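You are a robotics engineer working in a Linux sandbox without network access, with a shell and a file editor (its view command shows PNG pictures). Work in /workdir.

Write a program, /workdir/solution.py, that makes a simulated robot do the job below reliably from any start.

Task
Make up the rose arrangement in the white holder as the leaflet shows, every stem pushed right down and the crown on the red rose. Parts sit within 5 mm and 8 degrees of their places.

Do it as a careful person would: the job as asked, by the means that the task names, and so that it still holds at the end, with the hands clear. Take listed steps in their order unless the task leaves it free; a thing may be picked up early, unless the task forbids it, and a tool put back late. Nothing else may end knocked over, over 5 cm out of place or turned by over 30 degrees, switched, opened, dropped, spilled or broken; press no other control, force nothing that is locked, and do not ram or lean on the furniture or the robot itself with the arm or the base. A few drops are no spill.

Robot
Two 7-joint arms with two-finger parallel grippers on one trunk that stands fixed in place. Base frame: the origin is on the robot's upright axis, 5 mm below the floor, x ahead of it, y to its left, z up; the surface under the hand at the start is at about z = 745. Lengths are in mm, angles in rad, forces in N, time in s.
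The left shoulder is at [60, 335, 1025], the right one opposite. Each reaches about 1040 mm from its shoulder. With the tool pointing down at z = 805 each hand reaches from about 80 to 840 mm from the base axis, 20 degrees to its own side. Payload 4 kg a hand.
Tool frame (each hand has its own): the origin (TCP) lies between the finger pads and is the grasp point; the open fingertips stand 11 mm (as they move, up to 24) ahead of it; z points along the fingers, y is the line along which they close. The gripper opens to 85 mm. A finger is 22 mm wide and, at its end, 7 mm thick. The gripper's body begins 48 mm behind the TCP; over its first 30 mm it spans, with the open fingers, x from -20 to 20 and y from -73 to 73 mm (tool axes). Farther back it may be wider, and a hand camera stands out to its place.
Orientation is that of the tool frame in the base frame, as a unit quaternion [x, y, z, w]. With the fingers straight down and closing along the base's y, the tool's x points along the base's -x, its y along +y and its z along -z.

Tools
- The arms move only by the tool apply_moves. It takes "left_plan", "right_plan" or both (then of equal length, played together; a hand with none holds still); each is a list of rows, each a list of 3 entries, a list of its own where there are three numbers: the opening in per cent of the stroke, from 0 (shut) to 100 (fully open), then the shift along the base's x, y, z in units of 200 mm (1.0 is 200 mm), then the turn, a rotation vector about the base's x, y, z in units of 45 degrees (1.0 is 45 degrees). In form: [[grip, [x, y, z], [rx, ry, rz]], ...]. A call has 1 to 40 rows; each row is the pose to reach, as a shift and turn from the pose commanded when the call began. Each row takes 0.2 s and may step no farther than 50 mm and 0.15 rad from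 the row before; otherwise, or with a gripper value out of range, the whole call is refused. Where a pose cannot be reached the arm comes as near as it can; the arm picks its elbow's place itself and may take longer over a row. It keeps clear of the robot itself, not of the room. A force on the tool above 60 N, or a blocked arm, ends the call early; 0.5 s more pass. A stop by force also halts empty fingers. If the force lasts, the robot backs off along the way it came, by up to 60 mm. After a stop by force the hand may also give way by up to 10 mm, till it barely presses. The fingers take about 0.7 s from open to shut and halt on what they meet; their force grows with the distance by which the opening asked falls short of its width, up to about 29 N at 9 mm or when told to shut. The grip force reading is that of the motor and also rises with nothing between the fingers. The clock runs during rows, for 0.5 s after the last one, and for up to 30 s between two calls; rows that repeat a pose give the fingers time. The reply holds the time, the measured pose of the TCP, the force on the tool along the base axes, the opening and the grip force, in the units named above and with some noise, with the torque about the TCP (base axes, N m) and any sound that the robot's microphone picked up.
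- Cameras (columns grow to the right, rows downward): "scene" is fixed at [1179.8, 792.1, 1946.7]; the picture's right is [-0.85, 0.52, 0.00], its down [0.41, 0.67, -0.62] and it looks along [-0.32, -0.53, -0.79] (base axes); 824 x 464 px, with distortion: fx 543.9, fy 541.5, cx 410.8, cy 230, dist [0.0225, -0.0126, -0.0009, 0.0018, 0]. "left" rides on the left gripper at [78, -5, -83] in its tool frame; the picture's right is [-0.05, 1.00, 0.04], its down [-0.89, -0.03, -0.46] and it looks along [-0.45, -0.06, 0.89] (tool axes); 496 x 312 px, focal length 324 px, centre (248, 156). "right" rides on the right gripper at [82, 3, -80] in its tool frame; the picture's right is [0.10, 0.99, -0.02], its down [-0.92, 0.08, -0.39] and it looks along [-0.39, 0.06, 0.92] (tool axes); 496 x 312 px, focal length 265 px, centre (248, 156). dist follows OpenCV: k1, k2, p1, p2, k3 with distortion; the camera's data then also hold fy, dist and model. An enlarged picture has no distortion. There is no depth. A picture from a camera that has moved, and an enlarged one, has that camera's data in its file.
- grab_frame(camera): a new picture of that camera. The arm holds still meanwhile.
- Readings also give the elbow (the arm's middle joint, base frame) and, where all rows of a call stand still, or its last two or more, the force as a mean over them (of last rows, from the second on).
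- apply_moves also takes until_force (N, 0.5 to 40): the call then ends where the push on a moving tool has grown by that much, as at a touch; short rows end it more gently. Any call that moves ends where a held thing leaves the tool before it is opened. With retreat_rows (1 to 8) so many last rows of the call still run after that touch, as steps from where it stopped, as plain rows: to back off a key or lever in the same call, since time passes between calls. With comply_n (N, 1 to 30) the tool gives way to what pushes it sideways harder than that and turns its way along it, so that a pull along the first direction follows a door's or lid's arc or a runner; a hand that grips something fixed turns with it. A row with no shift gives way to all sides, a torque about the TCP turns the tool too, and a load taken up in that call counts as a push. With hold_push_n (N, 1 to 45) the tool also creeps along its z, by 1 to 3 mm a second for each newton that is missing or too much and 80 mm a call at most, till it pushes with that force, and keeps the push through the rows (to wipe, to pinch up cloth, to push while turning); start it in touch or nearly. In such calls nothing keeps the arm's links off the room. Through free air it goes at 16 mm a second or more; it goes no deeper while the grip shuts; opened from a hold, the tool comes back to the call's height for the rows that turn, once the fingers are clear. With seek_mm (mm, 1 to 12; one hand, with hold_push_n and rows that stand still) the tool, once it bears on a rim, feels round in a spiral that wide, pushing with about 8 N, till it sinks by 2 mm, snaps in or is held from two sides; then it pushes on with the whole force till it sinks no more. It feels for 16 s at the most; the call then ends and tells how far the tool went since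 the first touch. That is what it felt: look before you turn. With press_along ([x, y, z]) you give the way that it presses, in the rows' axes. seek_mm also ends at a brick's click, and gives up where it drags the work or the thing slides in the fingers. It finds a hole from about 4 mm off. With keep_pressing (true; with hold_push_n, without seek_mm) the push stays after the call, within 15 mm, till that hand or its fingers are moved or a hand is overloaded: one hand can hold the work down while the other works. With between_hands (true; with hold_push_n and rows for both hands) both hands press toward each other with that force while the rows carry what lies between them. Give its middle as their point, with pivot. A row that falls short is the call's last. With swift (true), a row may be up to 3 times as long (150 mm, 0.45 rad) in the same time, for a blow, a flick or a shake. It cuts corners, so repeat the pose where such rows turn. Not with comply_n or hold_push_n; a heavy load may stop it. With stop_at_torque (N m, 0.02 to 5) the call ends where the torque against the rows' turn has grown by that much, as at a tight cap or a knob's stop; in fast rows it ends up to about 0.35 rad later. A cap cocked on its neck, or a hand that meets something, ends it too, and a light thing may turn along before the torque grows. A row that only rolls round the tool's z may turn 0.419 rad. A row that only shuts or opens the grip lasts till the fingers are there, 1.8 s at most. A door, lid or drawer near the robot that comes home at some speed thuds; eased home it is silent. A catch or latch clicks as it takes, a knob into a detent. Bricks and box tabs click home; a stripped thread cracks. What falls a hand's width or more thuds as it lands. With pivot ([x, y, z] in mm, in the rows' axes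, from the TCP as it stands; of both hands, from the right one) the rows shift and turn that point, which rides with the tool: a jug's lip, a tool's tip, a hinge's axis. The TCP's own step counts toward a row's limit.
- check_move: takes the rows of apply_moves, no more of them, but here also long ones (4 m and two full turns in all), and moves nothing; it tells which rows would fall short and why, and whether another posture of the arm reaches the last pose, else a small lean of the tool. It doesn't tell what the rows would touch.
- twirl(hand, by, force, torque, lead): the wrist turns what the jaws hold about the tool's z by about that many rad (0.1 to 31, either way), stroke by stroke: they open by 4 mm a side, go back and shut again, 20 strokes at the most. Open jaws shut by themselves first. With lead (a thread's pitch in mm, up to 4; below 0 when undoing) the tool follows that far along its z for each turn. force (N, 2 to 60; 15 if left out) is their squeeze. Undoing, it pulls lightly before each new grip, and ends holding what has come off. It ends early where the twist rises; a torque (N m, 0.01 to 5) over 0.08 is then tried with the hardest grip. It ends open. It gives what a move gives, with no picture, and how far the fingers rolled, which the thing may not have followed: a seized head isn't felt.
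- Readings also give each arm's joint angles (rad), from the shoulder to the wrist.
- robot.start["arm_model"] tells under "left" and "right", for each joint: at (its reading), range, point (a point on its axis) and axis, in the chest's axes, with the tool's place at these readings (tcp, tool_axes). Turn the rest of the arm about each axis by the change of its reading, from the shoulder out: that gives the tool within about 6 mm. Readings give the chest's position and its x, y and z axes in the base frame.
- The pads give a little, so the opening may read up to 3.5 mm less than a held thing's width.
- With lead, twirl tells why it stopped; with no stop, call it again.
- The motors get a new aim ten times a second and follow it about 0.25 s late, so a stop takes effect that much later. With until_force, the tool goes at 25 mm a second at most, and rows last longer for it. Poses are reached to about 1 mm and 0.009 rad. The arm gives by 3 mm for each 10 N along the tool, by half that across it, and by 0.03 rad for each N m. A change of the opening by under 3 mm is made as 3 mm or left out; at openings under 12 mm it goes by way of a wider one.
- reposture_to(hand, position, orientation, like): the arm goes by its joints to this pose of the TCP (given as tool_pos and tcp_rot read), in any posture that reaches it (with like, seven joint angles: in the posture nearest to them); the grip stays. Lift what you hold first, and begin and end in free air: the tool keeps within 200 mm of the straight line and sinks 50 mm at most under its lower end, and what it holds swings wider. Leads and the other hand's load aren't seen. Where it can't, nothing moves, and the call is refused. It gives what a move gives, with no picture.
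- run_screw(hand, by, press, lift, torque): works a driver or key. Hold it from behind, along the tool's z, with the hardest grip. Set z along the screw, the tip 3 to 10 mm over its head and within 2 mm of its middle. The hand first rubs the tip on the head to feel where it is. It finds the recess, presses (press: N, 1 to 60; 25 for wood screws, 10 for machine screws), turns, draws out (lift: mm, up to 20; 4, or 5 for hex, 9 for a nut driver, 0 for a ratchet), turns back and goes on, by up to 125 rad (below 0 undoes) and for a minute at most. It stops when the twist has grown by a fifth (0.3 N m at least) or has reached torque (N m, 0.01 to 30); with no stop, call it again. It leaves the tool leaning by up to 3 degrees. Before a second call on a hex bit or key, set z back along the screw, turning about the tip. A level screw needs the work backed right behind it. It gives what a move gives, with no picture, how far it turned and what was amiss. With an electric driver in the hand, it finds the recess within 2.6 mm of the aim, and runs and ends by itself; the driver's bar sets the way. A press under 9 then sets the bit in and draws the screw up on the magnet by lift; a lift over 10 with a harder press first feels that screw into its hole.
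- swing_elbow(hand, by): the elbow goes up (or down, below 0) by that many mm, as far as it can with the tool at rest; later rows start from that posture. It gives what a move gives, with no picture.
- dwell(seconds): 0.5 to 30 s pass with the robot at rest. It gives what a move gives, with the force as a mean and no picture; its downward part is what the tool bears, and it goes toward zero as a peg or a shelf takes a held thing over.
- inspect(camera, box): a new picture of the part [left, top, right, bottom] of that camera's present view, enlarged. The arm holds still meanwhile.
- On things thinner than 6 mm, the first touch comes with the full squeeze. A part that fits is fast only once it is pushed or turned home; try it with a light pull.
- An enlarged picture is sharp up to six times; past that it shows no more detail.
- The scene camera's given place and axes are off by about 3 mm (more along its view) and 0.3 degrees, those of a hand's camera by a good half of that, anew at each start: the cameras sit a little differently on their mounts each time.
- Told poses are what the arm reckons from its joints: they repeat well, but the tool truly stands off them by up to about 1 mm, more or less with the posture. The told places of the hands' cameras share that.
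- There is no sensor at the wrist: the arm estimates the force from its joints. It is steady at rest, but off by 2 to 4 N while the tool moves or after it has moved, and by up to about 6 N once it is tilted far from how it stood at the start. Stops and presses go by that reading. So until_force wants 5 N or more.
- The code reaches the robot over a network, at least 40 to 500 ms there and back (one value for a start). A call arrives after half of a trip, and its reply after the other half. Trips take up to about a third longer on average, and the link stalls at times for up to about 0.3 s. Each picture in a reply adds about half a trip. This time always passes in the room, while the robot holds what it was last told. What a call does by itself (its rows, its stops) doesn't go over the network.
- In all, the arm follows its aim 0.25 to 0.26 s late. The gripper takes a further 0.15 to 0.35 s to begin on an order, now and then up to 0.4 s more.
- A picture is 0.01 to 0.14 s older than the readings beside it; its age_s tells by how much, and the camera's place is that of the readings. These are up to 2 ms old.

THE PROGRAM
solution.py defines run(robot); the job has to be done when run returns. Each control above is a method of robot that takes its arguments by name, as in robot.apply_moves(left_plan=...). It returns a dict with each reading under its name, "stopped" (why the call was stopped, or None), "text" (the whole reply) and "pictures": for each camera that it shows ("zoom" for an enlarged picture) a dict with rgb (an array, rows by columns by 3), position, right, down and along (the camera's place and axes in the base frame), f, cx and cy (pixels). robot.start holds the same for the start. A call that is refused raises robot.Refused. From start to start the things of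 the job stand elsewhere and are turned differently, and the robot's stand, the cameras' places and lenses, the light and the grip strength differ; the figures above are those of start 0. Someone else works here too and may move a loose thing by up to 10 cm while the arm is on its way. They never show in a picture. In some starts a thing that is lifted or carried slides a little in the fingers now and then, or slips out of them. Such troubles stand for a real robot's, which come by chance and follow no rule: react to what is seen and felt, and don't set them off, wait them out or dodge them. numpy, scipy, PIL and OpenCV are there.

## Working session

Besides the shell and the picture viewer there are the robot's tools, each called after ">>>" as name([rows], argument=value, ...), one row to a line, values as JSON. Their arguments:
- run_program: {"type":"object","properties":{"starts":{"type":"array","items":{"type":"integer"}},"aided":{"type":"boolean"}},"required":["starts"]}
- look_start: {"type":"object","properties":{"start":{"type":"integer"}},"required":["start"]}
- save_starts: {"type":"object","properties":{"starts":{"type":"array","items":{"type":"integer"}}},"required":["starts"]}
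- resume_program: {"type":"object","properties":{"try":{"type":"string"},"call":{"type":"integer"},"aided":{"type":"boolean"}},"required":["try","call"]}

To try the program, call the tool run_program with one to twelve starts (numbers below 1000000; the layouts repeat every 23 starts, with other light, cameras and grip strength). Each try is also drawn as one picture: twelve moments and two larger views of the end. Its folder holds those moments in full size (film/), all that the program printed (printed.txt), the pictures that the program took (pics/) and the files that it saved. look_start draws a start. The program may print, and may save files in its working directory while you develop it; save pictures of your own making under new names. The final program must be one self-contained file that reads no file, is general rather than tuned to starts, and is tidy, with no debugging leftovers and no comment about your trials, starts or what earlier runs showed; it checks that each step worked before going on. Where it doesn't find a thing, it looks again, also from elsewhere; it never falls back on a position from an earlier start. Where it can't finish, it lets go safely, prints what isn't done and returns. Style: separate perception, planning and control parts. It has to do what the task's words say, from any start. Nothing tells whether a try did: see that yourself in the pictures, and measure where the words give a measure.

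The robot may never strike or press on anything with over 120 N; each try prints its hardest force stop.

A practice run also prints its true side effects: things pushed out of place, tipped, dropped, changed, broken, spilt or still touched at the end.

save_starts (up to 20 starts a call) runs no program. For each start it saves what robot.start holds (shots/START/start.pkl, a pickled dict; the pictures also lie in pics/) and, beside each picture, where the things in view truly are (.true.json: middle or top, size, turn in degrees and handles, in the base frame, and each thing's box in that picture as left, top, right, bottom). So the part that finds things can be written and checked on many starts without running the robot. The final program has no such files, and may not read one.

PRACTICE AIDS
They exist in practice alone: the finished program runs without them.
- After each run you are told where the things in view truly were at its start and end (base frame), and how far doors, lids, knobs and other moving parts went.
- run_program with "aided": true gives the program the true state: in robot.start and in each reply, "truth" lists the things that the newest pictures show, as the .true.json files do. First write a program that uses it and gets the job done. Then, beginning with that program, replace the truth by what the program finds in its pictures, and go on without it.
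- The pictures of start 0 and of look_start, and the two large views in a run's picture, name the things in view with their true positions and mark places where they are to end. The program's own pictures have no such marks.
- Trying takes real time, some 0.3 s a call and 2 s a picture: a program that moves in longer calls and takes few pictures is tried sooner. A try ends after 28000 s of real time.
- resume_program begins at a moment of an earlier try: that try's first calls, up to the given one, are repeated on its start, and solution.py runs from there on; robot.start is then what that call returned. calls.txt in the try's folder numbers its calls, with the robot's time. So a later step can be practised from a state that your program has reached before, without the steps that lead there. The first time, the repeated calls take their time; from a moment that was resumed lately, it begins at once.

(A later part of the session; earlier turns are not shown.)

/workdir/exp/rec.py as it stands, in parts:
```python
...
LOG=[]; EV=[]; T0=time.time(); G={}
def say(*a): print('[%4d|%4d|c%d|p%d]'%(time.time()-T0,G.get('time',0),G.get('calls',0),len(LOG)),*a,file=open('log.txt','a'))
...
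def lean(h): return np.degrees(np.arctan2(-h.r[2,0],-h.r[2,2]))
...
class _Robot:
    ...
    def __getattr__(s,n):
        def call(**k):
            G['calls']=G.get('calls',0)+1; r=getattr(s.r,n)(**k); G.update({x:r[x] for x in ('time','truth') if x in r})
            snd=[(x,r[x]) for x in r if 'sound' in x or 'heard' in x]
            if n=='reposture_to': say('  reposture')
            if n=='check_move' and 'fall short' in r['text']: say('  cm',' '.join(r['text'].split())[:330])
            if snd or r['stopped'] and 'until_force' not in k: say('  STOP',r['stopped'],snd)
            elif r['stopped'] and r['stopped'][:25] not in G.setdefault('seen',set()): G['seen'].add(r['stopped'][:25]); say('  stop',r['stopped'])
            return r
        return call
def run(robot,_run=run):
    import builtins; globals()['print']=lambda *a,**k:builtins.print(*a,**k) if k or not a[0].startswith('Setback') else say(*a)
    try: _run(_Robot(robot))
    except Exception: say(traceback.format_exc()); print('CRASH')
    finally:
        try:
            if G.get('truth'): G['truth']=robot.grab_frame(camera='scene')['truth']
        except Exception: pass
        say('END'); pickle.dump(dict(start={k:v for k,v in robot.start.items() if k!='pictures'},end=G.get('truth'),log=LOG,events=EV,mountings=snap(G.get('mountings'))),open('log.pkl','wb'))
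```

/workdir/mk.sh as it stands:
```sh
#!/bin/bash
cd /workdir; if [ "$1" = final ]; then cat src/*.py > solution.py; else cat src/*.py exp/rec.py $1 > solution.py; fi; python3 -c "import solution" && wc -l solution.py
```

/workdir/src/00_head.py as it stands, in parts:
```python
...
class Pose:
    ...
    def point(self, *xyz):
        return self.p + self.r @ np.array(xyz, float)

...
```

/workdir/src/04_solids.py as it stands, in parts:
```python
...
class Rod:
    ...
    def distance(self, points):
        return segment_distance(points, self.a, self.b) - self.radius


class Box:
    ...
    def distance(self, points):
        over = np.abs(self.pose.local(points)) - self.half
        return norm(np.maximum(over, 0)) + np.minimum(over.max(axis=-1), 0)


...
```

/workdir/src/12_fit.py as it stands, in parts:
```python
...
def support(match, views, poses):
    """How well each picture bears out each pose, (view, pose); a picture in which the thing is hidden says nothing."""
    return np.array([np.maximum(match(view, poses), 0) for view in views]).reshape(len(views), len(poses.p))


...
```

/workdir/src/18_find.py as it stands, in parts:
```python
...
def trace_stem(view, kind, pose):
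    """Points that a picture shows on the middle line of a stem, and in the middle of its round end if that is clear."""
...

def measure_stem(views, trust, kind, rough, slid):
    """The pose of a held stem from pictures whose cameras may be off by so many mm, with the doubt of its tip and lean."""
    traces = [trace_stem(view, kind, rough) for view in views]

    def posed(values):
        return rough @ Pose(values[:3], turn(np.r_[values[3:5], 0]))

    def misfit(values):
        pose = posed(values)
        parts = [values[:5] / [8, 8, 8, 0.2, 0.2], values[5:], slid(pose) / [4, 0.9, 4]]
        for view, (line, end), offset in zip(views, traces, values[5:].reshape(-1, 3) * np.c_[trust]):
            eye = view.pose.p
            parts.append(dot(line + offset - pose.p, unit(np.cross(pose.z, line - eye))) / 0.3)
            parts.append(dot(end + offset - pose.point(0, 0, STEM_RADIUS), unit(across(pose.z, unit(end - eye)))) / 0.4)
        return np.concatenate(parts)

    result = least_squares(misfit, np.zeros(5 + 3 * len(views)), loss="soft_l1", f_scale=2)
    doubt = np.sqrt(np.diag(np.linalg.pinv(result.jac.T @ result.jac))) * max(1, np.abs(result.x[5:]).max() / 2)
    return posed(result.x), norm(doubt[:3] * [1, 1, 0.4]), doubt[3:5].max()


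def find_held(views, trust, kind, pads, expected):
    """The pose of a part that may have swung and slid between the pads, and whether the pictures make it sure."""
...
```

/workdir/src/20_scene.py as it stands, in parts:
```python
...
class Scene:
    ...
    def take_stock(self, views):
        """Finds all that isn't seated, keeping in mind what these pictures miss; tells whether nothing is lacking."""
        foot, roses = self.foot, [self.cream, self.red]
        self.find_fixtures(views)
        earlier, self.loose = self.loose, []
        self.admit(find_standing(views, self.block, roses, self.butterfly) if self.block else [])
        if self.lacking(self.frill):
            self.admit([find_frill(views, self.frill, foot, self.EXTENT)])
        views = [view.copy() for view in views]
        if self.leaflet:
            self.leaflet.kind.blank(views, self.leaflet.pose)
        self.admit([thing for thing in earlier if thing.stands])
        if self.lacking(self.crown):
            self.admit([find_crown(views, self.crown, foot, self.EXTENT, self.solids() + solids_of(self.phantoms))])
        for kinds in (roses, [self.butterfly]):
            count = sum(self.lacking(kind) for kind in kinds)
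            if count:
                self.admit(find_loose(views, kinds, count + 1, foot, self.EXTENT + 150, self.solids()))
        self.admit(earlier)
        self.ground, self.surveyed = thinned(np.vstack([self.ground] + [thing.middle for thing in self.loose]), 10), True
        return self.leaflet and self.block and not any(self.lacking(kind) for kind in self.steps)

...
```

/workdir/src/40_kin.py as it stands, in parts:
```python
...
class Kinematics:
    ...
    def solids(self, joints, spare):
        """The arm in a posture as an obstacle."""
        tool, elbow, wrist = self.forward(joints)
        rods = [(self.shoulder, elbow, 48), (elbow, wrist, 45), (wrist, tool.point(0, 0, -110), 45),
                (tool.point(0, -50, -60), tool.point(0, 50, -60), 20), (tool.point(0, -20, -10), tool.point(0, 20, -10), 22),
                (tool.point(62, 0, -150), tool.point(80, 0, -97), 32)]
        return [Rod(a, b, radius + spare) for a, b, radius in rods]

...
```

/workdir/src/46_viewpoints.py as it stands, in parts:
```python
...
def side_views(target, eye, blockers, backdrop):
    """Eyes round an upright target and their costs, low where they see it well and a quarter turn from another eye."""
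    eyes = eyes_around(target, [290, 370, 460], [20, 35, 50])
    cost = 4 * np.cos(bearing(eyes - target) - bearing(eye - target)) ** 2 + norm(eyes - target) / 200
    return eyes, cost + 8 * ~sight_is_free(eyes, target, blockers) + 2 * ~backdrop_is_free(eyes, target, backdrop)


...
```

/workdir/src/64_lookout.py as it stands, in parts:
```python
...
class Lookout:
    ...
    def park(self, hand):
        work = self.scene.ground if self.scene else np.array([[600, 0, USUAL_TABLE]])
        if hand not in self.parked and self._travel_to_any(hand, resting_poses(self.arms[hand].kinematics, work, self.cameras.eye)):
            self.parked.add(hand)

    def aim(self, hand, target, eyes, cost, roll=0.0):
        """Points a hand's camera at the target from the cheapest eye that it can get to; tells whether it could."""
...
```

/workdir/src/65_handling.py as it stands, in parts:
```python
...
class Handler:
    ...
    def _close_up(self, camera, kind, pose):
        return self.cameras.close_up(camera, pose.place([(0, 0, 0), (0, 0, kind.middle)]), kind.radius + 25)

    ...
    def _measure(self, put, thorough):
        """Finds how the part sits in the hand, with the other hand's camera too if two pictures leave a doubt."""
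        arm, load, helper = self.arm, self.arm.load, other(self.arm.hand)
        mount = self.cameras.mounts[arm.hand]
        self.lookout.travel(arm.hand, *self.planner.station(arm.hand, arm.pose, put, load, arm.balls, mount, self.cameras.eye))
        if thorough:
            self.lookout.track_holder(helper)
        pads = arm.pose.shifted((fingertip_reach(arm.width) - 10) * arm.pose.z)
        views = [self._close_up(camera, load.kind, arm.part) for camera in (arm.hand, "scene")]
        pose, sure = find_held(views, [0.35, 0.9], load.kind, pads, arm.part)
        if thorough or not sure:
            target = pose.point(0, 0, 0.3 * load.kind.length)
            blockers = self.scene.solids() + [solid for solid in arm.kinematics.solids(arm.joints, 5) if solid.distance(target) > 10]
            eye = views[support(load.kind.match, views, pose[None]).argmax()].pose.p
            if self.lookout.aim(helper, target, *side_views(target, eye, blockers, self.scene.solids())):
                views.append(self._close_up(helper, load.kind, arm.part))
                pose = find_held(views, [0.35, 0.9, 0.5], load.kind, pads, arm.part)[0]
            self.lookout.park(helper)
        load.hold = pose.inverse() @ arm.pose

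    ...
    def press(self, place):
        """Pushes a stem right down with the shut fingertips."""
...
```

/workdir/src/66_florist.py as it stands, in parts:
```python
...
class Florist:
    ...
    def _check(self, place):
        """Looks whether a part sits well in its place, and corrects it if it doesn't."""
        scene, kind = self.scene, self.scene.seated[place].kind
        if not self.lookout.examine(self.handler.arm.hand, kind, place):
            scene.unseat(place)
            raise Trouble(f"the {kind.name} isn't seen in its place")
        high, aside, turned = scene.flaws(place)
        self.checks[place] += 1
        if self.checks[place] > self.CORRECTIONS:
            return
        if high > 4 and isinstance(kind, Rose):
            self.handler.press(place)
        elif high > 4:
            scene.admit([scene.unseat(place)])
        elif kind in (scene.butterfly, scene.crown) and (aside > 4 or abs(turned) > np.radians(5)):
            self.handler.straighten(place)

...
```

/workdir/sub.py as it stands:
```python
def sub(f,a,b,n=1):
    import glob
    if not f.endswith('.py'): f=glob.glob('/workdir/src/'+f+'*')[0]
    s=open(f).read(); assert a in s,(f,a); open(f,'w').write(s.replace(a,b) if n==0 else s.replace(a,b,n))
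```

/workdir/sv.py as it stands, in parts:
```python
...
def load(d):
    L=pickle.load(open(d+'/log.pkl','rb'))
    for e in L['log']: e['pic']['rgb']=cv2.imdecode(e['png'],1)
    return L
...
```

```bash
cd /workdir && cat > /tmp/e.py <<'EOF'
from sub import sub
sub('65','''        pose, sure = find_held(views, [0.35, 0.9], load.kind, pads, arm.part)
        if thorough or not sure:
            target = pose.point(0, 0, 0.3 * load.kind.length)
            blockers = self.scene.solids() + [solid for solid in arm.kinematics.solids(arm.joints, 5) if solid.distance(target) > 10]
            eye = views[support(load.kind.match, views, pose[None]).argmax()].pose.p
            if self.lookout.aim(helper, target, *side_views(target, eye, blockers, self.scene.solids())):
                views.append(self._close_up(helper, load.kind, arm.part))
                pose = find_held(views, [0.35, 0.9, 0.5], load.kind, pads, arm.part)[0]
            self.lookout.park(helper)
''','''        pose, sure = find_held(views, load.kind, pads, arm.part)
        clearest = views[support(load.kind.match, views, pose[None]).argmax()]
        for look in range(2):
            if sure and look >= thorough:
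                break
            target = pose.point(0, 0, 0.3 * load.kind.length)
            blockers = self.scene.solids() + [solid for solid in arm.kinematics.solids(arm.joints, 5) if solid.distance(target) > 10]
            if self.lookout.aim(helper, target, *side_views(target, clearest.pose.p, blockers, self.scene.solids())):
                clearest = self._close_up(helper, load.kind, arm.part)
                views.append(clearest)
                pose, sure = find_held(views, load.kind, pads, arm.part)
        self.lookout.park(helper)
''')
sub('18','''def measure_stem(views, trust, kind, rough, slid):
    """The pose of a held stem from pictures whose cameras may be off by so many mm, with the doubt of its tip and lean."""
    traces = [trace_stem(view, kind, rough) for view in views]
''','''def measure_stem(views, kind, rough, slid):
    """The pose of a held stem from pictures by its own hand, the scene camera and the other hand, with the doubt of tip and lean."""
    traces = [trace_stem(view, kind, rough) for view in views]
    camera_errors = np.c_[[0.35, 0.9] + [0.5] * (len(views) - 2)]
''')
sub('18','np.c_[trust]','camera_errors')
sub('18','views, trust, kind','views, kind',0)
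sub('66','''        if high > 4 and isinstance(kind, Rose):
            self.handler.press(place)
        elif high > 4:''','''        if high > 4 and isinstance(kind, Rose):
            self.handler.press(place)
        elif high > 7:''')
sub('exp/rec.py',"""            G['calls']=G.get('calls',0)+1; r=getattr(s.r,n)(**k); G.update({x:r[x] for x in ('time','truth') if x in r})
""","""            G['calls']=G.get('calls',0)+1
            try: r=getattr(s.r,n)(**k)
            except s.Refused as e: say('  REFUSED',n,str(e)[:200]); raise
            G.update({x:r[x] for x in ('time','truth') if x in r}); f=sys._getframe(); names=[]
            while f: names.append(f.f_code.co_name); f=f.f_back
            CALLS.append(dict(c=G['calls'],n=n,by=[x for x in names[1:9] if x not in('w','_move')],truth=r.get('truth'),pics=list(r.get('pictures') or []),rd={k:v for k,v in r.items() if k.startswith(('left_','right_','time'))}))
""")
sub('exp/rec.py',"            if n=='reposture_to': say('  reposture')\n","")
sub('exp/rec.py',"LOG=[];","LOG=[]; CALLS=[];")
sub('exp/rec.py',"log=LOG,","log=LOG,calls=CALLS,")
EOF
python3 /tmp/e.py 2>&1 || PYTHONPATH=. python3 /tmp/e.py; ./mk.sh; cat src/46_viewpoints.py src/62_cameras.py
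```

```text
2447 solution.py


# ---------------------------------------------------------------- Planning: where to look from

def sight_is_free(eyes, targets, solids, spare=12.0):
    """Whether nothing stands between eyes and targets, leaving out the last bit before the target."""
    steps = spare + (norm(eyes - targets)[..., None] - spare) * np.linspace(0, 1, 40) ** 2
    points = np.asarray(targets)[..., None, :] + steps[..., None] * unit(eyes - targets)[..., None, :]
    return distance_to(solids, points).min(axis=-1) > 2


def backdrop_is_free(eyes, targets, solids):
    return sight_is_free(targets + 500 * unit(targets - eyes), targets, solids)


def eyes_around(target, distances, elevations):
    """Camera places on shells round a target."""
    azimuth, elevation, distance = np.meshgrid(circle(24), np.radians(elevations), distances)
    ways = heading(azimuth) * np.cos(elevation)[..., None] + np.sin(elevation)[..., None] * UP
    return np.unique((target + distance[..., None] * ways).reshape(-1, 3).round(1), axis=0)


def viewpoints(kinematics, joints, mount, balls, target, eyes, eye_cost, solids, floor, roll=0.0):
    """Tool poses and postures that aim a hand's camera at the target from one of the eyes, best first."""
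    eye_cost = np.where(norm(eyes - kinematics.shoulder) < 900, eye_cost, np.inf)
    usable = cheapest(eye_cost, 200)
    if not len(usable):
        return []
    rolls = turn(np.outer(circle(18), UP)) @ turn([-0.12, 0, 0])
    axes = axes_from(target - eyes[usable])[:, None] @ rolls
    tools = Pose(np.repeat(eyes[usable], len(rolls), axis=0), axes.reshape(-1, 3, 3)) @ mount.inverse()
    options, cost = kinematics.postures(tools)
    cost += 0.15 * norm(options - joints) + (1.0 if roll else 0.04) * (options[..., 6] - roll) ** 2
    order = cheapest(cost.min(axis=1) + np.repeat(eye_cost[usable], len(rolls)), 700)
    postures = options[order, cost[order].argmin(axis=1)]
    if len(order):
        clear = kinematics.gap(postures, balls, solids, floor) > 28
        order, postures = order[clear], postures[clear]
    return [(tools[order[k]], postures[k]) for k in (0, 5, 20, 80, 200) if k < len(order)]


def side_views(target, eye, blockers, backdrop):
    """Eyes round an upright target and their costs, low where they see it well and a quarter turn from another eye."""
    eyes = eyes_around(target, [290, 370, 460], [20, 35, 50])
    cost = 4 * np.cos(bearing(eyes - target) - bearing(eye - target)) ** 2 + norm(eyes - target) / 200
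    return eyes, cost + 8 * ~sight_is_free(eyes, target, blockers) + 2 * ~backdrop_is_free(eyes, target, backdrop)


def resting_poses(kinematics, work, eye):
    """Poses and postures out to an arm's own side, those first that are far from the work and don't hide it from an eye."""
    ways = heading(kinematics.side * np.linspace(0.6, 1.9, 6))
    poses = Pose(kinematics.shoulder + 380 * ways + 110 * UP, axes_from(-UP, ways))
    options, cost = kinematics.postures(poses)
    postures = options[np.arange(len(ways)), cost.argmin(axis=1)]
    arms = [kinematics.solids(posture, 15) for posture in postures]
    cost = [3 * np.mean(~sight_is_free(eye, work, arm)) + 3 * ramp(norm(across(work - place, UP)).min(), 450, 150) + 0.05 * k
            for k, (arm, place) in enumerate(zip(arms, poses.p))]
    return [(poses[k], postures[k]) for k in np.argsort(cost)]


def next_view(scene, views, aimed, focus):
    """The spot of the table that most needs another look, eyes round it, and the cost of each of them."""
    solids = scene.holder.solids() + solids_of(thing for thing in scene.fixtures + scene.loose if not thing.kind.stem)
    spots = grid_around(scene.foot + 15 * UP, scene.EXTENT, 40)
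    spots[distance_to(solids, spots) < 0] += 55 * UP
    spots = spots[distance_to(solids, spots) > 8]
    if scene.block:
        spots = np.vstack([spots] + [scene.block.pose.place(scene.block.kind.bottoms) + height * UP for height in (90, 130)])
    need = 0.03 + ramp(scene.over_table(spots), -190, -60) + (0 if focus is None else 4 * ramp(norm(across(spots - focus, UP)), 170, 70))
    sights = [np.zeros_like(spots)]
    for view in views:
        shown = view.shows(spots, 25) & (view.project(spots)[1] > 0.42)
        shown[shown] = sight_is_free(view.pose.p, spots[shown], solids)
        sights.append(shown[:, None] * unit(view.pose.p - spots))
        need[shown] *= 0.55
    for target in aimed:
        need[norm(spots - target) < 150] *= 0.75
    near = norm(spots[:, None] - spots) < 170
    middle = np.argmax(near @ need)
    wanted = cheapest(-need * near[middle], 30)
    eyes = eyes_around(spots[middle], [400, 470], [48, 60, 72])
    alike = np.max([dot(unit(eyes[:, None] - spots[wanted]), sight[wanted]) for sight in sights], axis=0)
    gains = sight_is_free(eyes[:, None], spots[wanted], solids) * (0.3 + ramp(alike, 1, 0.8))
    return spots[middle], eyes, norm(across(eyes - spots[middle], UP)) / 300 - 4 * gains @ need[wanted] / need[wanted].sum()


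class Cameras:
    """Takes pictures."""

    def __init__(self, robot, arms):
        self.robot, self.arms = robot, arms
        self.mountings = {hand: arms[hand].mounting for hand in HANDS} | {"scene": Mounting()}
        given = robot.start["pictures"]
        self.first = {name: self._view(given[name], name) if name in given else self.whole(name) for name in self.mountings}
        self.mounts = {hand: arms[hand].pose.inverse() @ self.first[hand].told for hand in HANDS}
        self.eye = self.first["scene"].told.p

    def _view(self, picture, camera, enlarged=False):
        return View(picture, self.mountings[camera], enlarged)

    def whole(self, camera):
        return self._view(self.robot.grab_frame(camera=camera)["pictures"][camera], camera)

    def close_up(self, camera, points, margin):
        """An enlarged picture that takes in the points and a margin (mm) round them."""
        lens = self.first[camera]
        told = self.arms[camera].pose @ self.mounts[camera] if camera in HANDS else lens.told
        pixels, scale = lens.project(np.atleast_2d(points), lens.mounting.correct(told))
        low = np.clip((pixels - margin * scale[:, None]).min(axis=0), 0, lens.size - 40)
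        high = np.clip((pixels + margin * scale[:, None]).max(axis=0), low + 40, lens.size)
        if np.max((high - low) / lens.size) > 0.9:
            return self.whole(camera)
        box = [int(value) for value in (*low, *high)]
        return self._view(self.robot.inspect(camera=camera, box=box)["pictures"]["zoom"], camera, True)
```

>>> run_program(starts=[55,56,60,61,64,65,66,68,69,70,71,72], aided=true)

```text
start 55: the program ran to its end; ended at 12 s after 24 calls; force stops 0; side effects: none; picture: runs/016_start55/film.png
truly, at the start (base frame, mm): flower holder middle [712.0, 61.0, 787.0], turned -115.0 degrees; pleated frill middle [906.0, 256.0, 770.0], turned -153.0 degrees; cream stem rose middle [462.0, -76.0, 778.0], turned -47.0 degrees; cream stem rose middle [412.0, -183.0, 787.0], turned 96.0 degrees; cream stem rose middle [586.0, -92.0, 758.0], turned 95.0 degrees; cream stem rose middle [483.0, -198.0, 787.0], turned 179.0 degrees; cream stem rose middle [650.0, -126.0, 753.0], turned 43.0 degrees; cream stem rose middle [510.0, -267.0, 787.0], turned 0.0 degrees; red stem rose middle [438.0, -257.0, 800.0], turned -123.0 degrees; butterfly pick middle [627.0, -225.0, 811.0], turned -131.0 degrees; butterfly pick middle [581.0, -279.0, 811.0], turned -131.0 degrees; butterfly pick middle [536.0, -332.0, 811.0], turned -131.0 degrees; little crown middle [727.0, 292.0, 746.0], turned -101.0 degrees; stem block middle [502.0, -214.0, 755.0], turned -131.0 degrees; rose arrangement leaflet middle [852.0, -202.0, 866.0], turned -135.0 degrees
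truly, at the end (base frame, mm): flower holder middle [712.0, 61.0, 787.0], turned -115.0 degrees; pleated frill middle [906.0, 256.0, 770.0], turned -153.0 degrees; cream stem rose middle [462.0, -76.0, 778.0], turned -47.0 degrees; cream stem rose middle [412.0, -183.0, 787.0], turned 96.0 degrees; cream stem rose middle [586.0, -92.0, 758.0], turned 95.0 degrees; cream stem rose middle [483.0, -198.0, 787.0], turned 179.0 degrees; cream stem rose middle [650.0, -126.0, 753.0], turned 43.0 degrees; cream stem rose middle [510.0, -267.0, 787.0], turned 0.0 degrees; red stem rose middle [438.0, -257.0, 800.0], turned -123.0 degrees; butterfly pick middle [627.0, -225.0, 811.0], turned -131.0 degrees; butterfly pick middle [581.0, -279.0, 811.0], turned -131.0 degrees; butterfly pick middle [536.0, -332.0, 811.0], turned -131.0 degrees; little crown middle [727.0, 292.0, 746.0], turned -101.0 degrees; stem block middle [502.0, -214.0, 755.0], turned -131.0 degrees
Stopped: the holder wasn't found.
Not done: everything.

start 56: the program ran to its end; ended at 14 s after 25 calls; force stops 0; side effects: none; picture: runs/016_start56/film.png
truly, at the start (base frame, mm): flower holder middle [548.0, 424.0, 790.0], turned 18.0 degrees; pleated frill middle [653.0, 684.0, 773.0], turned -33.0 degrees; cream stem rose middle [381.0, 213.0, 791.0], turned 79.0 degrees; cream stem rose middle [324.0, 29.0, 762.0], turned 72.0 degrees; cream stem rose middle [454.0, 238.0, 791.0], turned 173.0 degrees; cream stem rose middle [442.0, 162.0, 791.0], turned -102.0 degrees; cream stem rose middle [510.0, 187.0, 791.0], turned -46.0 degrees; cream stem rose middle [519.0, -6.0, 762.0], turned 71.0 degrees; red stem rose middle [460.0, 56.0, 800.0], turned -46.0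 degrees; butterfly pick middle [575.0, 217.0, 815.0], turned -100.0 degrees; butterfly pick middle [562.0, 146.0, 815.0], turned -101.0 degrees; butterfly pick middle [549.0, 77.0, 815.0], turned -101.0 degrees; little crown middle [349.0, 397.0, 749.0], turned -162.0 degrees; stem block middle [464.0, 160.0, 758.0], turned -101.0 degrees
truly, at the end (base frame, mm): flower holder middle [548.0, 424.0, 790.0], turned 18.0 degrees; pleated frill middle [653.0, 684.0, 773.0], turned -33.0 degrees; cream stem rose middle [381.0, 213.0, 791.0], turned 79.0 degrees; cream stem rose middle [324.0, 29.0, 762.0], turned 72.0 degrees; cream stem rose middle [454.0, 238.0, 791.0], turned 173.0 degrees; cream stem rose middle [442.0, 162.0, 791.0], turned -102.0 degrees; cream stem rose middle [510.0, 187.0, 791.0], turned -46.0 degrees; cream stem rose middle [519.0, -6.0, 762.0], turned 71.0 degrees; red stem rose middle [460.0, 56.0, 800.0], turned -46.0 degrees; butterfly pick middle [575.0, 217.0, 815.0], turned -100.0 degrees; butterfly pick middle [562.0, 146.0, 815.0], turned -101.0 degrees; butterfly pick middle [549.0, 77.0, 815.0], turned -101.0 degrees; little crown middle [349.0, 397.0, 749.0], turned -162.0 degrees; stem block middle [464.0, 160.0, 758.0], turned -101.0 degrees
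Stopped: the holder wasn't found.
Not done: everything.

start 60: the program ran to its end; ended at 10 s after 22 calls; force stops 0; side effects: none; picture: runs/016_start60/film.png
truly, at the start (base frame, mm): flower holder middle [455.0, 521.0, 793.0], turned 77.0 degrees; pleated frill middle [433.0, 817.0, 776.0], turned 63.0 degrees; cream stem rose middle [406.0, 320.0, 794.0], turned 87.0 degrees; cream stem rose middle [274.0, 208.0, 765.0], turned 17.0 degrees; cream stem rose middle [603.0, 390.0, 758.0], turned 32.0 degrees; cream stem rose middle [456.0, 262.0, 794.0], turned -165.0 degrees; cream stem rose middle [653.0, 370.0, 780.0], turned -150.0 degrees; cream stem rose middle [507.0, 210.0, 794.0], turned -6.0 degrees; red stem rose middle [435.0, 192.0, 806.0], turned -100.0 degrees; butterfly pick middle [592.0, 299.0, 817.0], turned -108.0 degrees; butterfly pick middle [570.0, 232.0, 817.0], turned -108.0 degrees; butterfly pick middle [550.0, 166.0, 817.0], turned -108.0 degrees; little crown middle [285.0, 572.0, 753.0], turned -52.0 degrees; stem block middle [478.0, 257.0, 761.0], turned -108.0 degrees
truly, at the end (base frame, mm): flower holder middle [455.0, 521.0, 793.0], turned 77.0 degrees; pleated frill middle [433.0, 817.0, 776.0], turned 63.0 degrees; cream stem rose middle [406.0, 320.0, 794.0], turned 87.0 degrees; cream stem rose middle [274.0, 208.0, 765.0], turned 17.0 degrees; cream stem rose middle [603.0, 390.0, 758.0], turned 32.0 degrees; cream stem rose middle [456.0, 262.0, 794.0], turned -165.0 degrees; cream stem rose middle [653.0, 370.0, 780.0], turned -150.0 degrees; cream stem rose middle [507.0, 210.0, 794.0], turned -6.0 degrees; red stem rose middle [435.0, 192.0, 806.0], turned -100.0 degrees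; butterfly pick middle [592.0, 299.0, 817.0], turned -108.0 degrees; butterfly pick middle [570.0, 232.0, 817.0], turned -108.0 degrees; butterfly pick middle [550.0, 166.0, 817.0], turned -108.0 degrees; little crown middle [285.0, 572.0, 753.0], turned -52.0 degrees; stem block middle [478.0, 257.0, 761.0], turned -108.0 degrees
Stopped: the holder wasn't found.
Not done: everything.

start 61: the program ran to its end; ended at 11 s after 23 calls; force stops 0; side effects: none; picture: runs/016_start61/film.png
truly, at the start (base frame, mm): flower holder middle [693.0, -167.0, 795.0], turned 134.0 degrees; pleated frill middle [911.0, 117.0, 778.0], turned 163.0 degrees; cream stem rose middle [445.0, -187.0, 795.0], turned 43.0 degrees; cream stem rose middle [352.0, -174.0, 767.0], turned 148.0 degrees; cream stem rose middle [519.0, -210.0, 795.0], turned 137.0 degrees; cream stem rose middle [465.0, -263.0, 795.0], turned 153.0 degrees; cream stem rose middle [532.0, -284.0, 795.0], turned -82.0 degrees; cream stem rose middle [481.0, -332.0, 795.0], turned -35.0 degrees; red stem rose middle [400.0, -413.0, 767.0], turned 44.0 degrees; butterfly pick middle [596.0, -309.0, 819.0], turned -137.0 degrees; butterfly pick middle [544.0, -356.0, 819.0], turned -137.0 degrees; butterfly pick middle [491.0, -404.0, 819.0], turned -137.0 degrees; little crown middle [549.0, 5.0, 754.0], turned -108.0 degrees; stem block middle [479.0, -278.0, 763.0], turned -137.0 degrees
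truly, at the end (base frame, mm): flower holder middle [693.0, -167.0, 795.0], turned 134.0 degrees; pleated frill middle [911.0, 117.0, 778.0], turned 163.0 degrees; cream stem rose middle [445.0, -187.0, 795.0], turned 43.0 degrees; cream stem rose middle [352.0, -174.0, 767.0], turned 148.0 degrees; cream stem rose middle [519.0, -210.0, 795.0], turned 137.0 degrees; cream stem rose middle [465.0, -263.0, 795.0], turned 153.0 degrees; cream stem rose middle [532.0, -284.0, 795.0], turned -82.0 degrees; cream stem rose middle [481.0, -332.0, 795.0], turned -35.0 degrees; red stem rose middle [400.0, -413.0, 767.0], turned 44.0 degrees; butterfly pick middle [596.0, -309.0, 819.0], turned -137.0 degrees; butterfly pick middle [544.0, -356.0, 819.0], turned -137.0 degrees; butterfly pick middle [491.0, -404.0, 819.0], turned -137.0 degrees; little crown middle [549.0, 5.0, 754.0], turned -108.0 degrees; stem block middle [479.0, -278.0, 763.0], turned -137.0 degrees
Stopped: the holder wasn't found.
Not done: everything.

start 64: the program ran to its end; ended at 24 s after 24 calls; force stops 0; side effects: none; picture: runs/016_start64/film.png
truly, at the start (base frame, mm): flower holder middle [675.0, -97.0, 795.0], turned 156.0 degrees; pleated frill middle [877.0, 139.0, 777.0], turned 112.0 degrees; cream stem rose middle [408.0, -107.0, 766.0], turned -31.0 degrees; cream stem rose middle [325.0, -181.0, 766.0], turned 153.0 degrees; cream stem rose middle [517.0, -188.0, 795.0], turned 140.0 degrees; cream stem rose middle [466.0, -244.0, 795.0], turned -173.0 degrees; cream stem rose middle [542.0, -262.0, 795.0], turned -79.0 degrees; cream stem rose middle [403.0, -384.0, 766.0], turned -17.0 degrees; red stem rose middle [305.0, -289.0, 766.0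], turned 45.0 degrees; butterfly pick middle [612.0, -272.0, 820.0], turned -134.0 degrees; butterfly pick middle [561.0, -331.0, 819.0], turned -134.0 degrees; butterfly pick middle [512.0, -382.0, 819.0], turned -134.0 degrees; little crown middle [578.0, 48.0, 753.0], turned 48.0 degrees; stem block middle [485.0, -259.0, 762.0], turned -134.0 degrees
truly, at the end (base frame, mm): flower holder middle [675.0, -97.0, 795.0], turned 156.0 degrees; pleated frill middle [877.0, 139.0, 777.0], turned 112.0 degrees; cream stem rose middle [408.0, -107.0, 766.0], turned -31.0 degrees; cream stem rose middle [325.0, -181.0, 766.0], turned 153.0 degrees; cream stem rose middle [517.0, -188.0, 795.0], turned 140.0 degrees; cream stem rose middle [466.0, -244.0, 795.0], turned -173.0 degrees; cream stem rose middle [542.0, -262.0, 795.0], turned -79.0 degrees; cream stem rose middle [403.0, -384.0, 766.0], turned -17.0 degrees; red stem rose middle [305.0, -289.0, 766.0], turned 45.0 degrees; butterfly pick middle [612.0, -272.0, 820.0], turned -134.0 degrees; butterfly pick middle [561.0, -331.0, 819.0], turned -134.0 degrees; butterfly pick middle [512.0, -382.0, 819.0], turned -134.0 degrees; little crown middle [578.0, 48.0, 753.0], turned 48.0 degrees; stem block middle [485.0, -259.0, 762.0], turned -134.0 degrees
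Stopped: the holder wasn't found.
Not done: everything.

start 65: the program ran to its end; ended at 18 s after 26 calls; force stops 0; side effects: none; picture: runs/016_start65/film.png
truly, at the start (base frame, mm): flower holder middle [656.0, 94.0, 790.0], turned -108.0 degrees; pleated frill middle [647.0, 434.0, 773.0], turned -65.0 degrees; cream stem rose middle [432.0, 90.0, 762.0], turned 86.0 degrees; cream stem rose middle [476.0, -116.0, 781.0], turned -14.0 degrees; cream stem rose middle [601.0, -64.0, 791.0], turned 161.0 degrees; cream stem rose middle [573.0, -134.0, 791.0], turned -152.0 degrees; cream stem rose middle [647.0, -122.0, 791.0], turned -58.0 degrees; cream stem rose middle [618.0, -192.0, 791.0], turned -11.0 degrees; red stem rose middle [548.0, -199.0, 803.0], turned -112.0 degrees; butterfly pick middle [715.0, -109.0, 815.0], turned -113.0 degrees; butterfly pick middle [687.0, -174.0, 815.0], turned -113.0 degrees; butterfly pick middle [660.0, -239.0, 815.0], turned -113.0 degrees; little crown middle [508.0, 149.0, 749.0], turned 53.0 degrees; stem block middle [596.0, -141.0, 758.0], turned -113.0 degrees
truly, at the end (base frame, mm): flower holder middle [656.0, 94.0, 790.0], turned -108.0 degrees; pleated frill middle [647.0, 434.0, 773.0], turned -65.0 degrees; cream stem rose middle [432.0, 90.0, 762.0], turned 86.0 degrees; cream stem rose middle [476.0, -116.0, 781.0], turned -14.0 degrees; cream stem rose middle [601.0, -64.0, 791.0], turned 161.0 degrees; cream stem rose middle [573.0, -134.0, 791.0], turned -152.0 degrees; cream stem rose middle [647.0, -122.0, 791.0], turned -58.0 degrees; cream stem rose middle [618.0, -192.0, 791.0], turned -11.0 degrees; red stem rose middle [548.0, -199.0, 803.0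], turned -112.0 degrees; butterfly pick middle [715.0, -109.0, 815.0], turned -113.0 degrees; butterfly pick middle [687.0, -174.0, 815.0], turned -113.0 degrees; butterfly pick middle [660.0, -239.0, 815.0], turned -113.0 degrees; little crown middle [508.0, 149.0, 749.0], turned 53.0 degrees; stem block middle [596.0, -141.0, 758.0], turned -113.0 degrees
Stopped: the holder wasn't found.
Not done: everything.

start 66: the program ran to its end; ended at 20 s after 24 calls; force stops 0; side effects: none; picture: runs/016_start66/film.png
truly, at the start (base frame, mm): flower holder middle [650.0, 92.0, 782.0], turned 47.0 degrees; pleated frill middle [833.0, 394.0, 765.0], turned 126.0 degrees; cream stem rose middle [481.0, 102.0, 754.0], turned 153.0 degrees; cream stem rose middle [365.0, -55.0, 754.0], turned -38.0 degrees; cream stem rose middle [559.0, -34.0, 783.0], turned 115.0 degrees; cream stem rose middle [523.0, -93.0, 783.0], turned -159.0 degrees; cream stem rose middle [599.0, -94.0, 783.0], turned -49.0 degrees; cream stem rose middle [562.0, -156.0, 783.0], turned -19.0 degrees; red stem rose middle [418.0, -204.0, 754.0], turned 35.0 degrees; butterfly pick middle [667.0, -97.0, 806.0], turned -120.0 degrees; butterfly pick middle [632.0, -157.0, 806.0], turned -120.0 degrees; butterfly pick middle [597.0, -218.0, 806.0], turned -120.0 degrees; little crown middle [756.0, 264.0, 742.0], turned -41.0 degrees; stem block middle [544.0, -106.0, 750.0], turned -120.0 degrees
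truly, at the end (base frame, mm): flower holder middle [650.0, 92.0, 782.0], turned 47.0 degrees; pleated frill middle [833.0, 394.0, 765.0], turned 126.0 degrees; cream stem rose middle [481.0, 102.0, 754.0], turned 153.0 degrees; cream stem rose middle [365.0, -55.0, 754.0], turned -38.0 degrees; cream stem rose middle [559.0, -34.0, 783.0], turned 115.0 degrees; cream stem rose middle [523.0, -93.0, 783.0], turned -159.0 degrees; cream stem rose middle [599.0, -94.0, 783.0], turned -49.0 degrees; cream stem rose middle [562.0, -156.0, 783.0], turned -19.0 degrees; red stem rose middle [418.0, -204.0, 754.0], turned 35.0 degrees; butterfly pick middle [667.0, -97.0, 806.0], turned -120.0 degrees; butterfly pick middle [632.0, -157.0, 806.0], turned -120.0 degrees; butterfly pick middle [597.0, -218.0, 806.0], turned -120.0 degrees; little crown middle [756.0, 264.0, 742.0], turned -41.0 degrees; stem block middle [544.0, -106.0, 750.0], turned -120.0 degrees
Stopped: the holder wasn't found.
Not done: everything.

start 68: the program ran to its end; ended at 15 s after 24 calls; force stops 0; side effects: none; picture: runs/016_start68/film.png
truly, at the start (base frame, mm): flower holder middle [553.0, 168.0, 797.0], turned 160.0 degrees; pleated frill middle [590.0, 454.0, 781.0], turned 128.0 degrees; cream stem rose middle [428.0, 98.0, 769.0], turned 137.0 degrees; cream stem rose middle [430.0, -157.0, 770.0], turned 102.0 degrees; cream stem rose middle [609.0, 18.0, 797.0], turned 171.0 degrees; cream stem rose middle [620.0, -54.0, 797.0], turned -120.0 degrees; cream stem rose middle [678.0, -9.0, 797.0], turned -31.0 degrees; cream stem rose middle [686.0, -77.0, 797.0], turned 20.0 degrees; red stem rose middle [663.0, -230.0, 769.0], turned -19.0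 degrees; butterfly pick middle [725.0, 34.0, 820.0], turned -82.0 degrees; butterfly pick middle [733.0, -33.0, 820.0], turned -82.0 degrees; butterfly pick middle [742.0, -98.0, 820.0], turned -82.0 degrees; little crown middle [394.0, 182.0, 758.0], turned 148.0 degrees; stem block middle [642.0, -49.0, 767.0], turned -82.0 degrees
truly, at the end (base frame, mm): flower holder middle [553.0, 168.0, 797.0], turned 160.0 degrees; pleated frill middle [590.0, 454.0, 781.0], turned 128.0 degrees; cream stem rose middle [428.0, 98.0, 769.0], turned 137.0 degrees; cream stem rose middle [430.0, -157.0, 770.0], turned 102.0 degrees; cream stem rose middle [609.0, 18.0, 797.0], turned 171.0 degrees; cream stem rose middle [620.0, -54.0, 797.0], turned -120.0 degrees; cream stem rose middle [678.0, -9.0, 797.0], turned -31.0 degrees; cream stem rose middle [686.0, -77.0, 797.0], turned 20.0 degrees; red stem rose middle [663.0, -230.0, 769.0], turned -19.0 degrees; butterfly pick middle [725.0, 34.0, 820.0], turned -82.0 degrees; butterfly pick middle [733.0, -33.0, 820.0], turned -82.0 degrees; butterfly pick middle [742.0, -98.0, 820.0], turned -82.0 degrees; little crown middle [394.0, 182.0, 758.0], turned 148.0 degrees; stem block middle [642.0, -49.0, 767.0], turned -82.0 degrees
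Stopped: the holder wasn't found.
Not done: everything.

start 69: the program ran to its end; ended at 17 s after 22 calls; force stops 0; side effects: none; picture: runs/016_start69/film.png
truly, at the start (base frame, mm): flower holder middle [701.0, 57.0, 795.0], turned -56.0 degrees; pleated frill middle [858.0, 329.0, 778.0], turned -150.0 degrees; cream stem rose middle [396.0, -123.0, 767.0], turned 24.0 degrees; cream stem rose middle [417.0, -297.0, 767.0], turned -133.0 degrees; cream stem rose middle [667.0, -28.0, 783.0], turned 180.0 degrees; cream stem rose middle [581.0, -195.0, 795.0], turned 163.0 degrees; cream stem rose middle [651.0, -195.0, 795.0], turned -63.0 degrees; cream stem rose middle [619.0, -256.0, 795.0], turned -6.0 degrees; red stem rose middle [548.0, -258.0, 808.0], turned -111.0 degrees; butterfly pick middle [720.0, -192.0, 818.0], turned -118.0 degrees; butterfly pick middle [688.0, -253.0, 818.0], turned -118.0 degrees; butterfly pick middle [656.0, -313.0, 818.0], turned -118.0 degrees; little crown middle [727.0, 223.0, 756.0], turned -138.0 degrees; stem block middle [599.0, -206.0, 764.0], turned -118.0 degrees
truly, at the end (base frame, mm): flower holder middle [701.0, 57.0, 795.0], turned -56.0 degrees; pleated frill middle [858.0, 329.0, 778.0], turned -150.0 degrees; cream stem rose middle [396.0, -123.0, 767.0], turned 24.0 degrees; cream stem rose middle [417.0, -297.0, 767.0], turned -133.0 degrees; cream stem rose middle [667.0, -28.0, 783.0], turned 180.0 degrees; cream stem rose middle [581.0, -195.0, 795.0], turned 163.0 degrees; cream stem rose middle [651.0, -195.0, 795.0], turned -63.0 degrees; cream stem rose middle [619.0, -256.0, 795.0], turned -6.0 degrees; red stem rose middle [548.0, -258.0, 808.0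], turned -111.0 degrees; butterfly pick middle [720.0, -192.0, 818.0], turned -118.0 degrees; butterfly pick middle [688.0, -253.0, 818.0], turned -118.0 degrees; butterfly pick middle [656.0, -313.0, 818.0], turned -118.0 degrees; little crown middle [727.0, 223.0, 756.0], turned -138.0 degrees; stem block middle [599.0, -206.0, 764.0], turned -118.0 degrees
Stopped: the holder wasn't found.
Not done: everything.

start 70: the program ran to its end; ended at 22 s after 25 calls; force stops 0; side effects: none; picture: runs/016_start70/film.png
truly, at the start (base frame, mm): flower holder middle [530.0, 117.0, 791.0], turned -50.0 degrees; pleated frill middle [460.0, 409.0, 775.0], turned -118.0 degrees; cream stem rose middle [400.0, -77.0, 792.0], turned 99.0 degrees; cream stem rose middle [384.0, -165.0, 783.0], turned 128.0 degrees; cream stem rose middle [460.0, -32.0, 792.0], turned -148.0 degrees; cream stem rose middle [472.0, -105.0, 792.0], turned -95.0 degrees; cream stem rose middle [530.0, -55.0, 792.0], turned -64.0 degrees; cream stem rose middle [588.0, -248.0, 763.0], turned -101.0 degrees; red stem rose middle [458.0, -272.0, 763.0], turned -91.0 degrees; butterfly pick middle [583.0, -11.0, 816.0], turned -81.0 degrees; butterfly pick middle [594.0, -80.0, 816.0], turned -81.0 degrees; butterfly pick middle [605.0, -149.0, 816.0], turned -81.0 degrees; little crown middle [343.0, 134.0, 751.0], turned -75.0 degrees; stem block middle [494.0, -99.0, 760.0], turned -81.0 degrees; rose arrangement leaflet middle [862.0, 82.0, 874.0], turned -60.0 degrees
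truly, at the end (base frame, mm): flower holder middle [530.0, 117.0, 791.0], turned -50.0 degrees; pleated frill middle [460.0, 409.0, 775.0], turned -118.0 degrees; cream stem rose middle [400.0, -77.0, 792.0], turned 99.0 degrees; cream stem rose middle [384.0, -165.0, 783.0], turned 128.0 degrees; cream stem rose middle [460.0, -32.0, 792.0], turned -148.0 degrees; cream stem rose middle [472.0, -105.0, 792.0], turned -95.0 degrees; cream stem rose middle [530.0, -55.0, 792.0], turned -64.0 degrees; cream stem rose middle [588.0, -248.0, 763.0], turned -101.0 degrees; red stem rose middle [458.0, -272.0, 763.0], turned -91.0 degrees; butterfly pick middle [583.0, -11.0, 816.0], turned -81.0 degrees; butterfly pick middle [594.0, -80.0, 816.0], turned -81.0 degrees; butterfly pick middle [605.0, -149.0, 816.0], turned -81.0 degrees; little crown middle [343.0, 134.0, 751.0], turned -75.0 degrees; stem block middle [494.0, -99.0, 760.0], turned -81.0 degrees
Stopped: the holder wasn't found.
Not done: everything.

start 71: the program ran to its end; ended at 26 s after 26 calls; force stops 0; side effects: none; picture: runs/016_start71/film.png
truly, at the start (base frame, mm): flower holder middle [653.0, 287.0, 794.0], turned 123.0 degrees; pleated frill middle [812.0, 531.0, 778.0], turned -151.0 degrees; cream stem rose middle [464.0, 158.0, 767.0], turned 112.0 degrees; cream stem rose middle [329.0, 38.0, 767.0], turned 88.0 degrees; cream stem rose middle [564.0, 1.0, 794.0], turned -170.0 degrees; cream stem rose middle [537.0, -60.0, 794.0], turned 173.0 degrees; cream stem rose middle [604.0, -56.0, 794.0], turned -85.0 degrees; cream stem rose middle [578.0, -118.0, 794.0], turned -12.0 degrees; red stem rose middle [509.0, -124.0, 806.0], turned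 -107.0 degrees; butterfly pick middle [670.0, -43.0, 817.0], turned -114.0 degrees; butterfly pick middle [641.0, -104.0, 817.0], turned -114.0 degrees; butterfly pick middle [614.0, -164.0, 817.0], turned -115.0 degrees; little crown middle [514.0, 356.0, 755.0], turned -62.0 degrees; stem block middle [556.0, -69.0, 764.0], turned -114.0 degrees
truly, at the end (base frame, mm): flower holder middle [653.0, 287.0, 794.0], turned 123.0 degrees; pleated frill middle [812.0, 531.0, 778.0], turned -151.0 degrees; cream stem rose middle [464.0, 158.0, 767.0], turned 112.0 degrees; cream stem rose middle [329.0, 38.0, 767.0], turned 88.0 degrees; cream stem rose middle [564.0, 1.0, 794.0], turned -170.0 degrees; cream stem rose middle [537.0, -60.0, 794.0], turned 173.0 degrees; cream stem rose middle [604.0, -56.0, 794.0], turned -85.0 degrees; cream stem rose middle [578.0, -118.0, 794.0], turned -12.0 degrees; red stem rose middle [509.0, -124.0, 806.0], turned -107.0 degrees; butterfly pick middle [670.0, -43.0, 817.0], turned -114.0 degrees; butterfly pick middle [641.0, -104.0, 817.0], turned -114.0 degrees; butterfly pick middle [614.0, -164.0, 817.0], turned -115.0 degrees; little crown middle [514.0, 356.0, 755.0], turned -62.0 degrees; stem block middle [556.0, -69.0, 764.0], turned -114.0 degrees
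Stopped: the holder wasn't found.
Not done: everything.

start 72: the program ran to its end; ended at 18 s after 24 calls; force stops 0; side effects: none; picture: runs/016_start72/film.png
truly, at the start (base frame, mm): flower holder middle [552.0, 387.0, 788.0], turned 3.0 degrees; pleated frill middle [611.0, 651.0, 770.0], turned 99.0 degrees; cream stem rose middle [394.0, 192.0, 788.0], turned 94.0 degrees; cream stem rose middle [385.0, 115.0, 788.0], turned 153.0 degrees; cream stem rose middle [463.0, 218.0, 788.0], turned 177.0 degrees; cream stem rose middle [456.0, 147.0, 788.0], turned -98.0 degrees; cream stem rose middle [522.0, 173.0, 788.0], turned -74.0 degrees; cream stem rose middle [761.0, 135.0, 759.0], turned -168.0 degrees; red stem rose middle [474.0, -10.0, 759.0], turned -58.0 degrees; butterfly pick middle [590.0, 204.0, 812.0], turned -97.0 degrees; butterfly pick middle [581.0, 133.0, 812.0], turned -97.0 degrees; butterfly pick middle [572.0, 63.0, 812.0], turned -97.0 degrees; little crown middle [374.0, 365.0, 747.0], turned -136.0 degrees
truly, at the end (base frame, mm): flower holder middle [552.0, 387.0, 788.0], turned 3.0 degrees; pleated frill middle [611.0, 651.0, 770.0], turned 99.0 degrees; cream stem rose middle [394.0, 192.0, 788.0], turned 94.0 degrees; cream stem rose middle [385.0, 115.0, 788.0], turned 153.0 degrees; cream stem rose middle [463.0, 218.0, 788.0], turned 177.0 degrees; cream stem rose middle [456.0, 147.0, 788.0], turned -98.0 degrees; cream stem rose middle [522.0, 173.0, 788.0], turned -74.0 degrees; cream stem rose middle [761.0, 135.0, 759.0], turned -168.0 degrees; red stem rose middle [474.0, -10.0, 759.0], turned -58.0 degrees; butterfly pick middle [590.0, 204.0, 812.0], turned -97.0 degrees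; butterfly pick middle [581.0, 133.0, 812.0], turned -97.0 degrees; butterfly pick middle [572.0, 63.0, 812.0], turned -97.0 degrees; little crown middle [374.0, 365.0, 747.0], turned -136.0 degrees
Stopped: the holder wasn't found.
Not done: everything.
```

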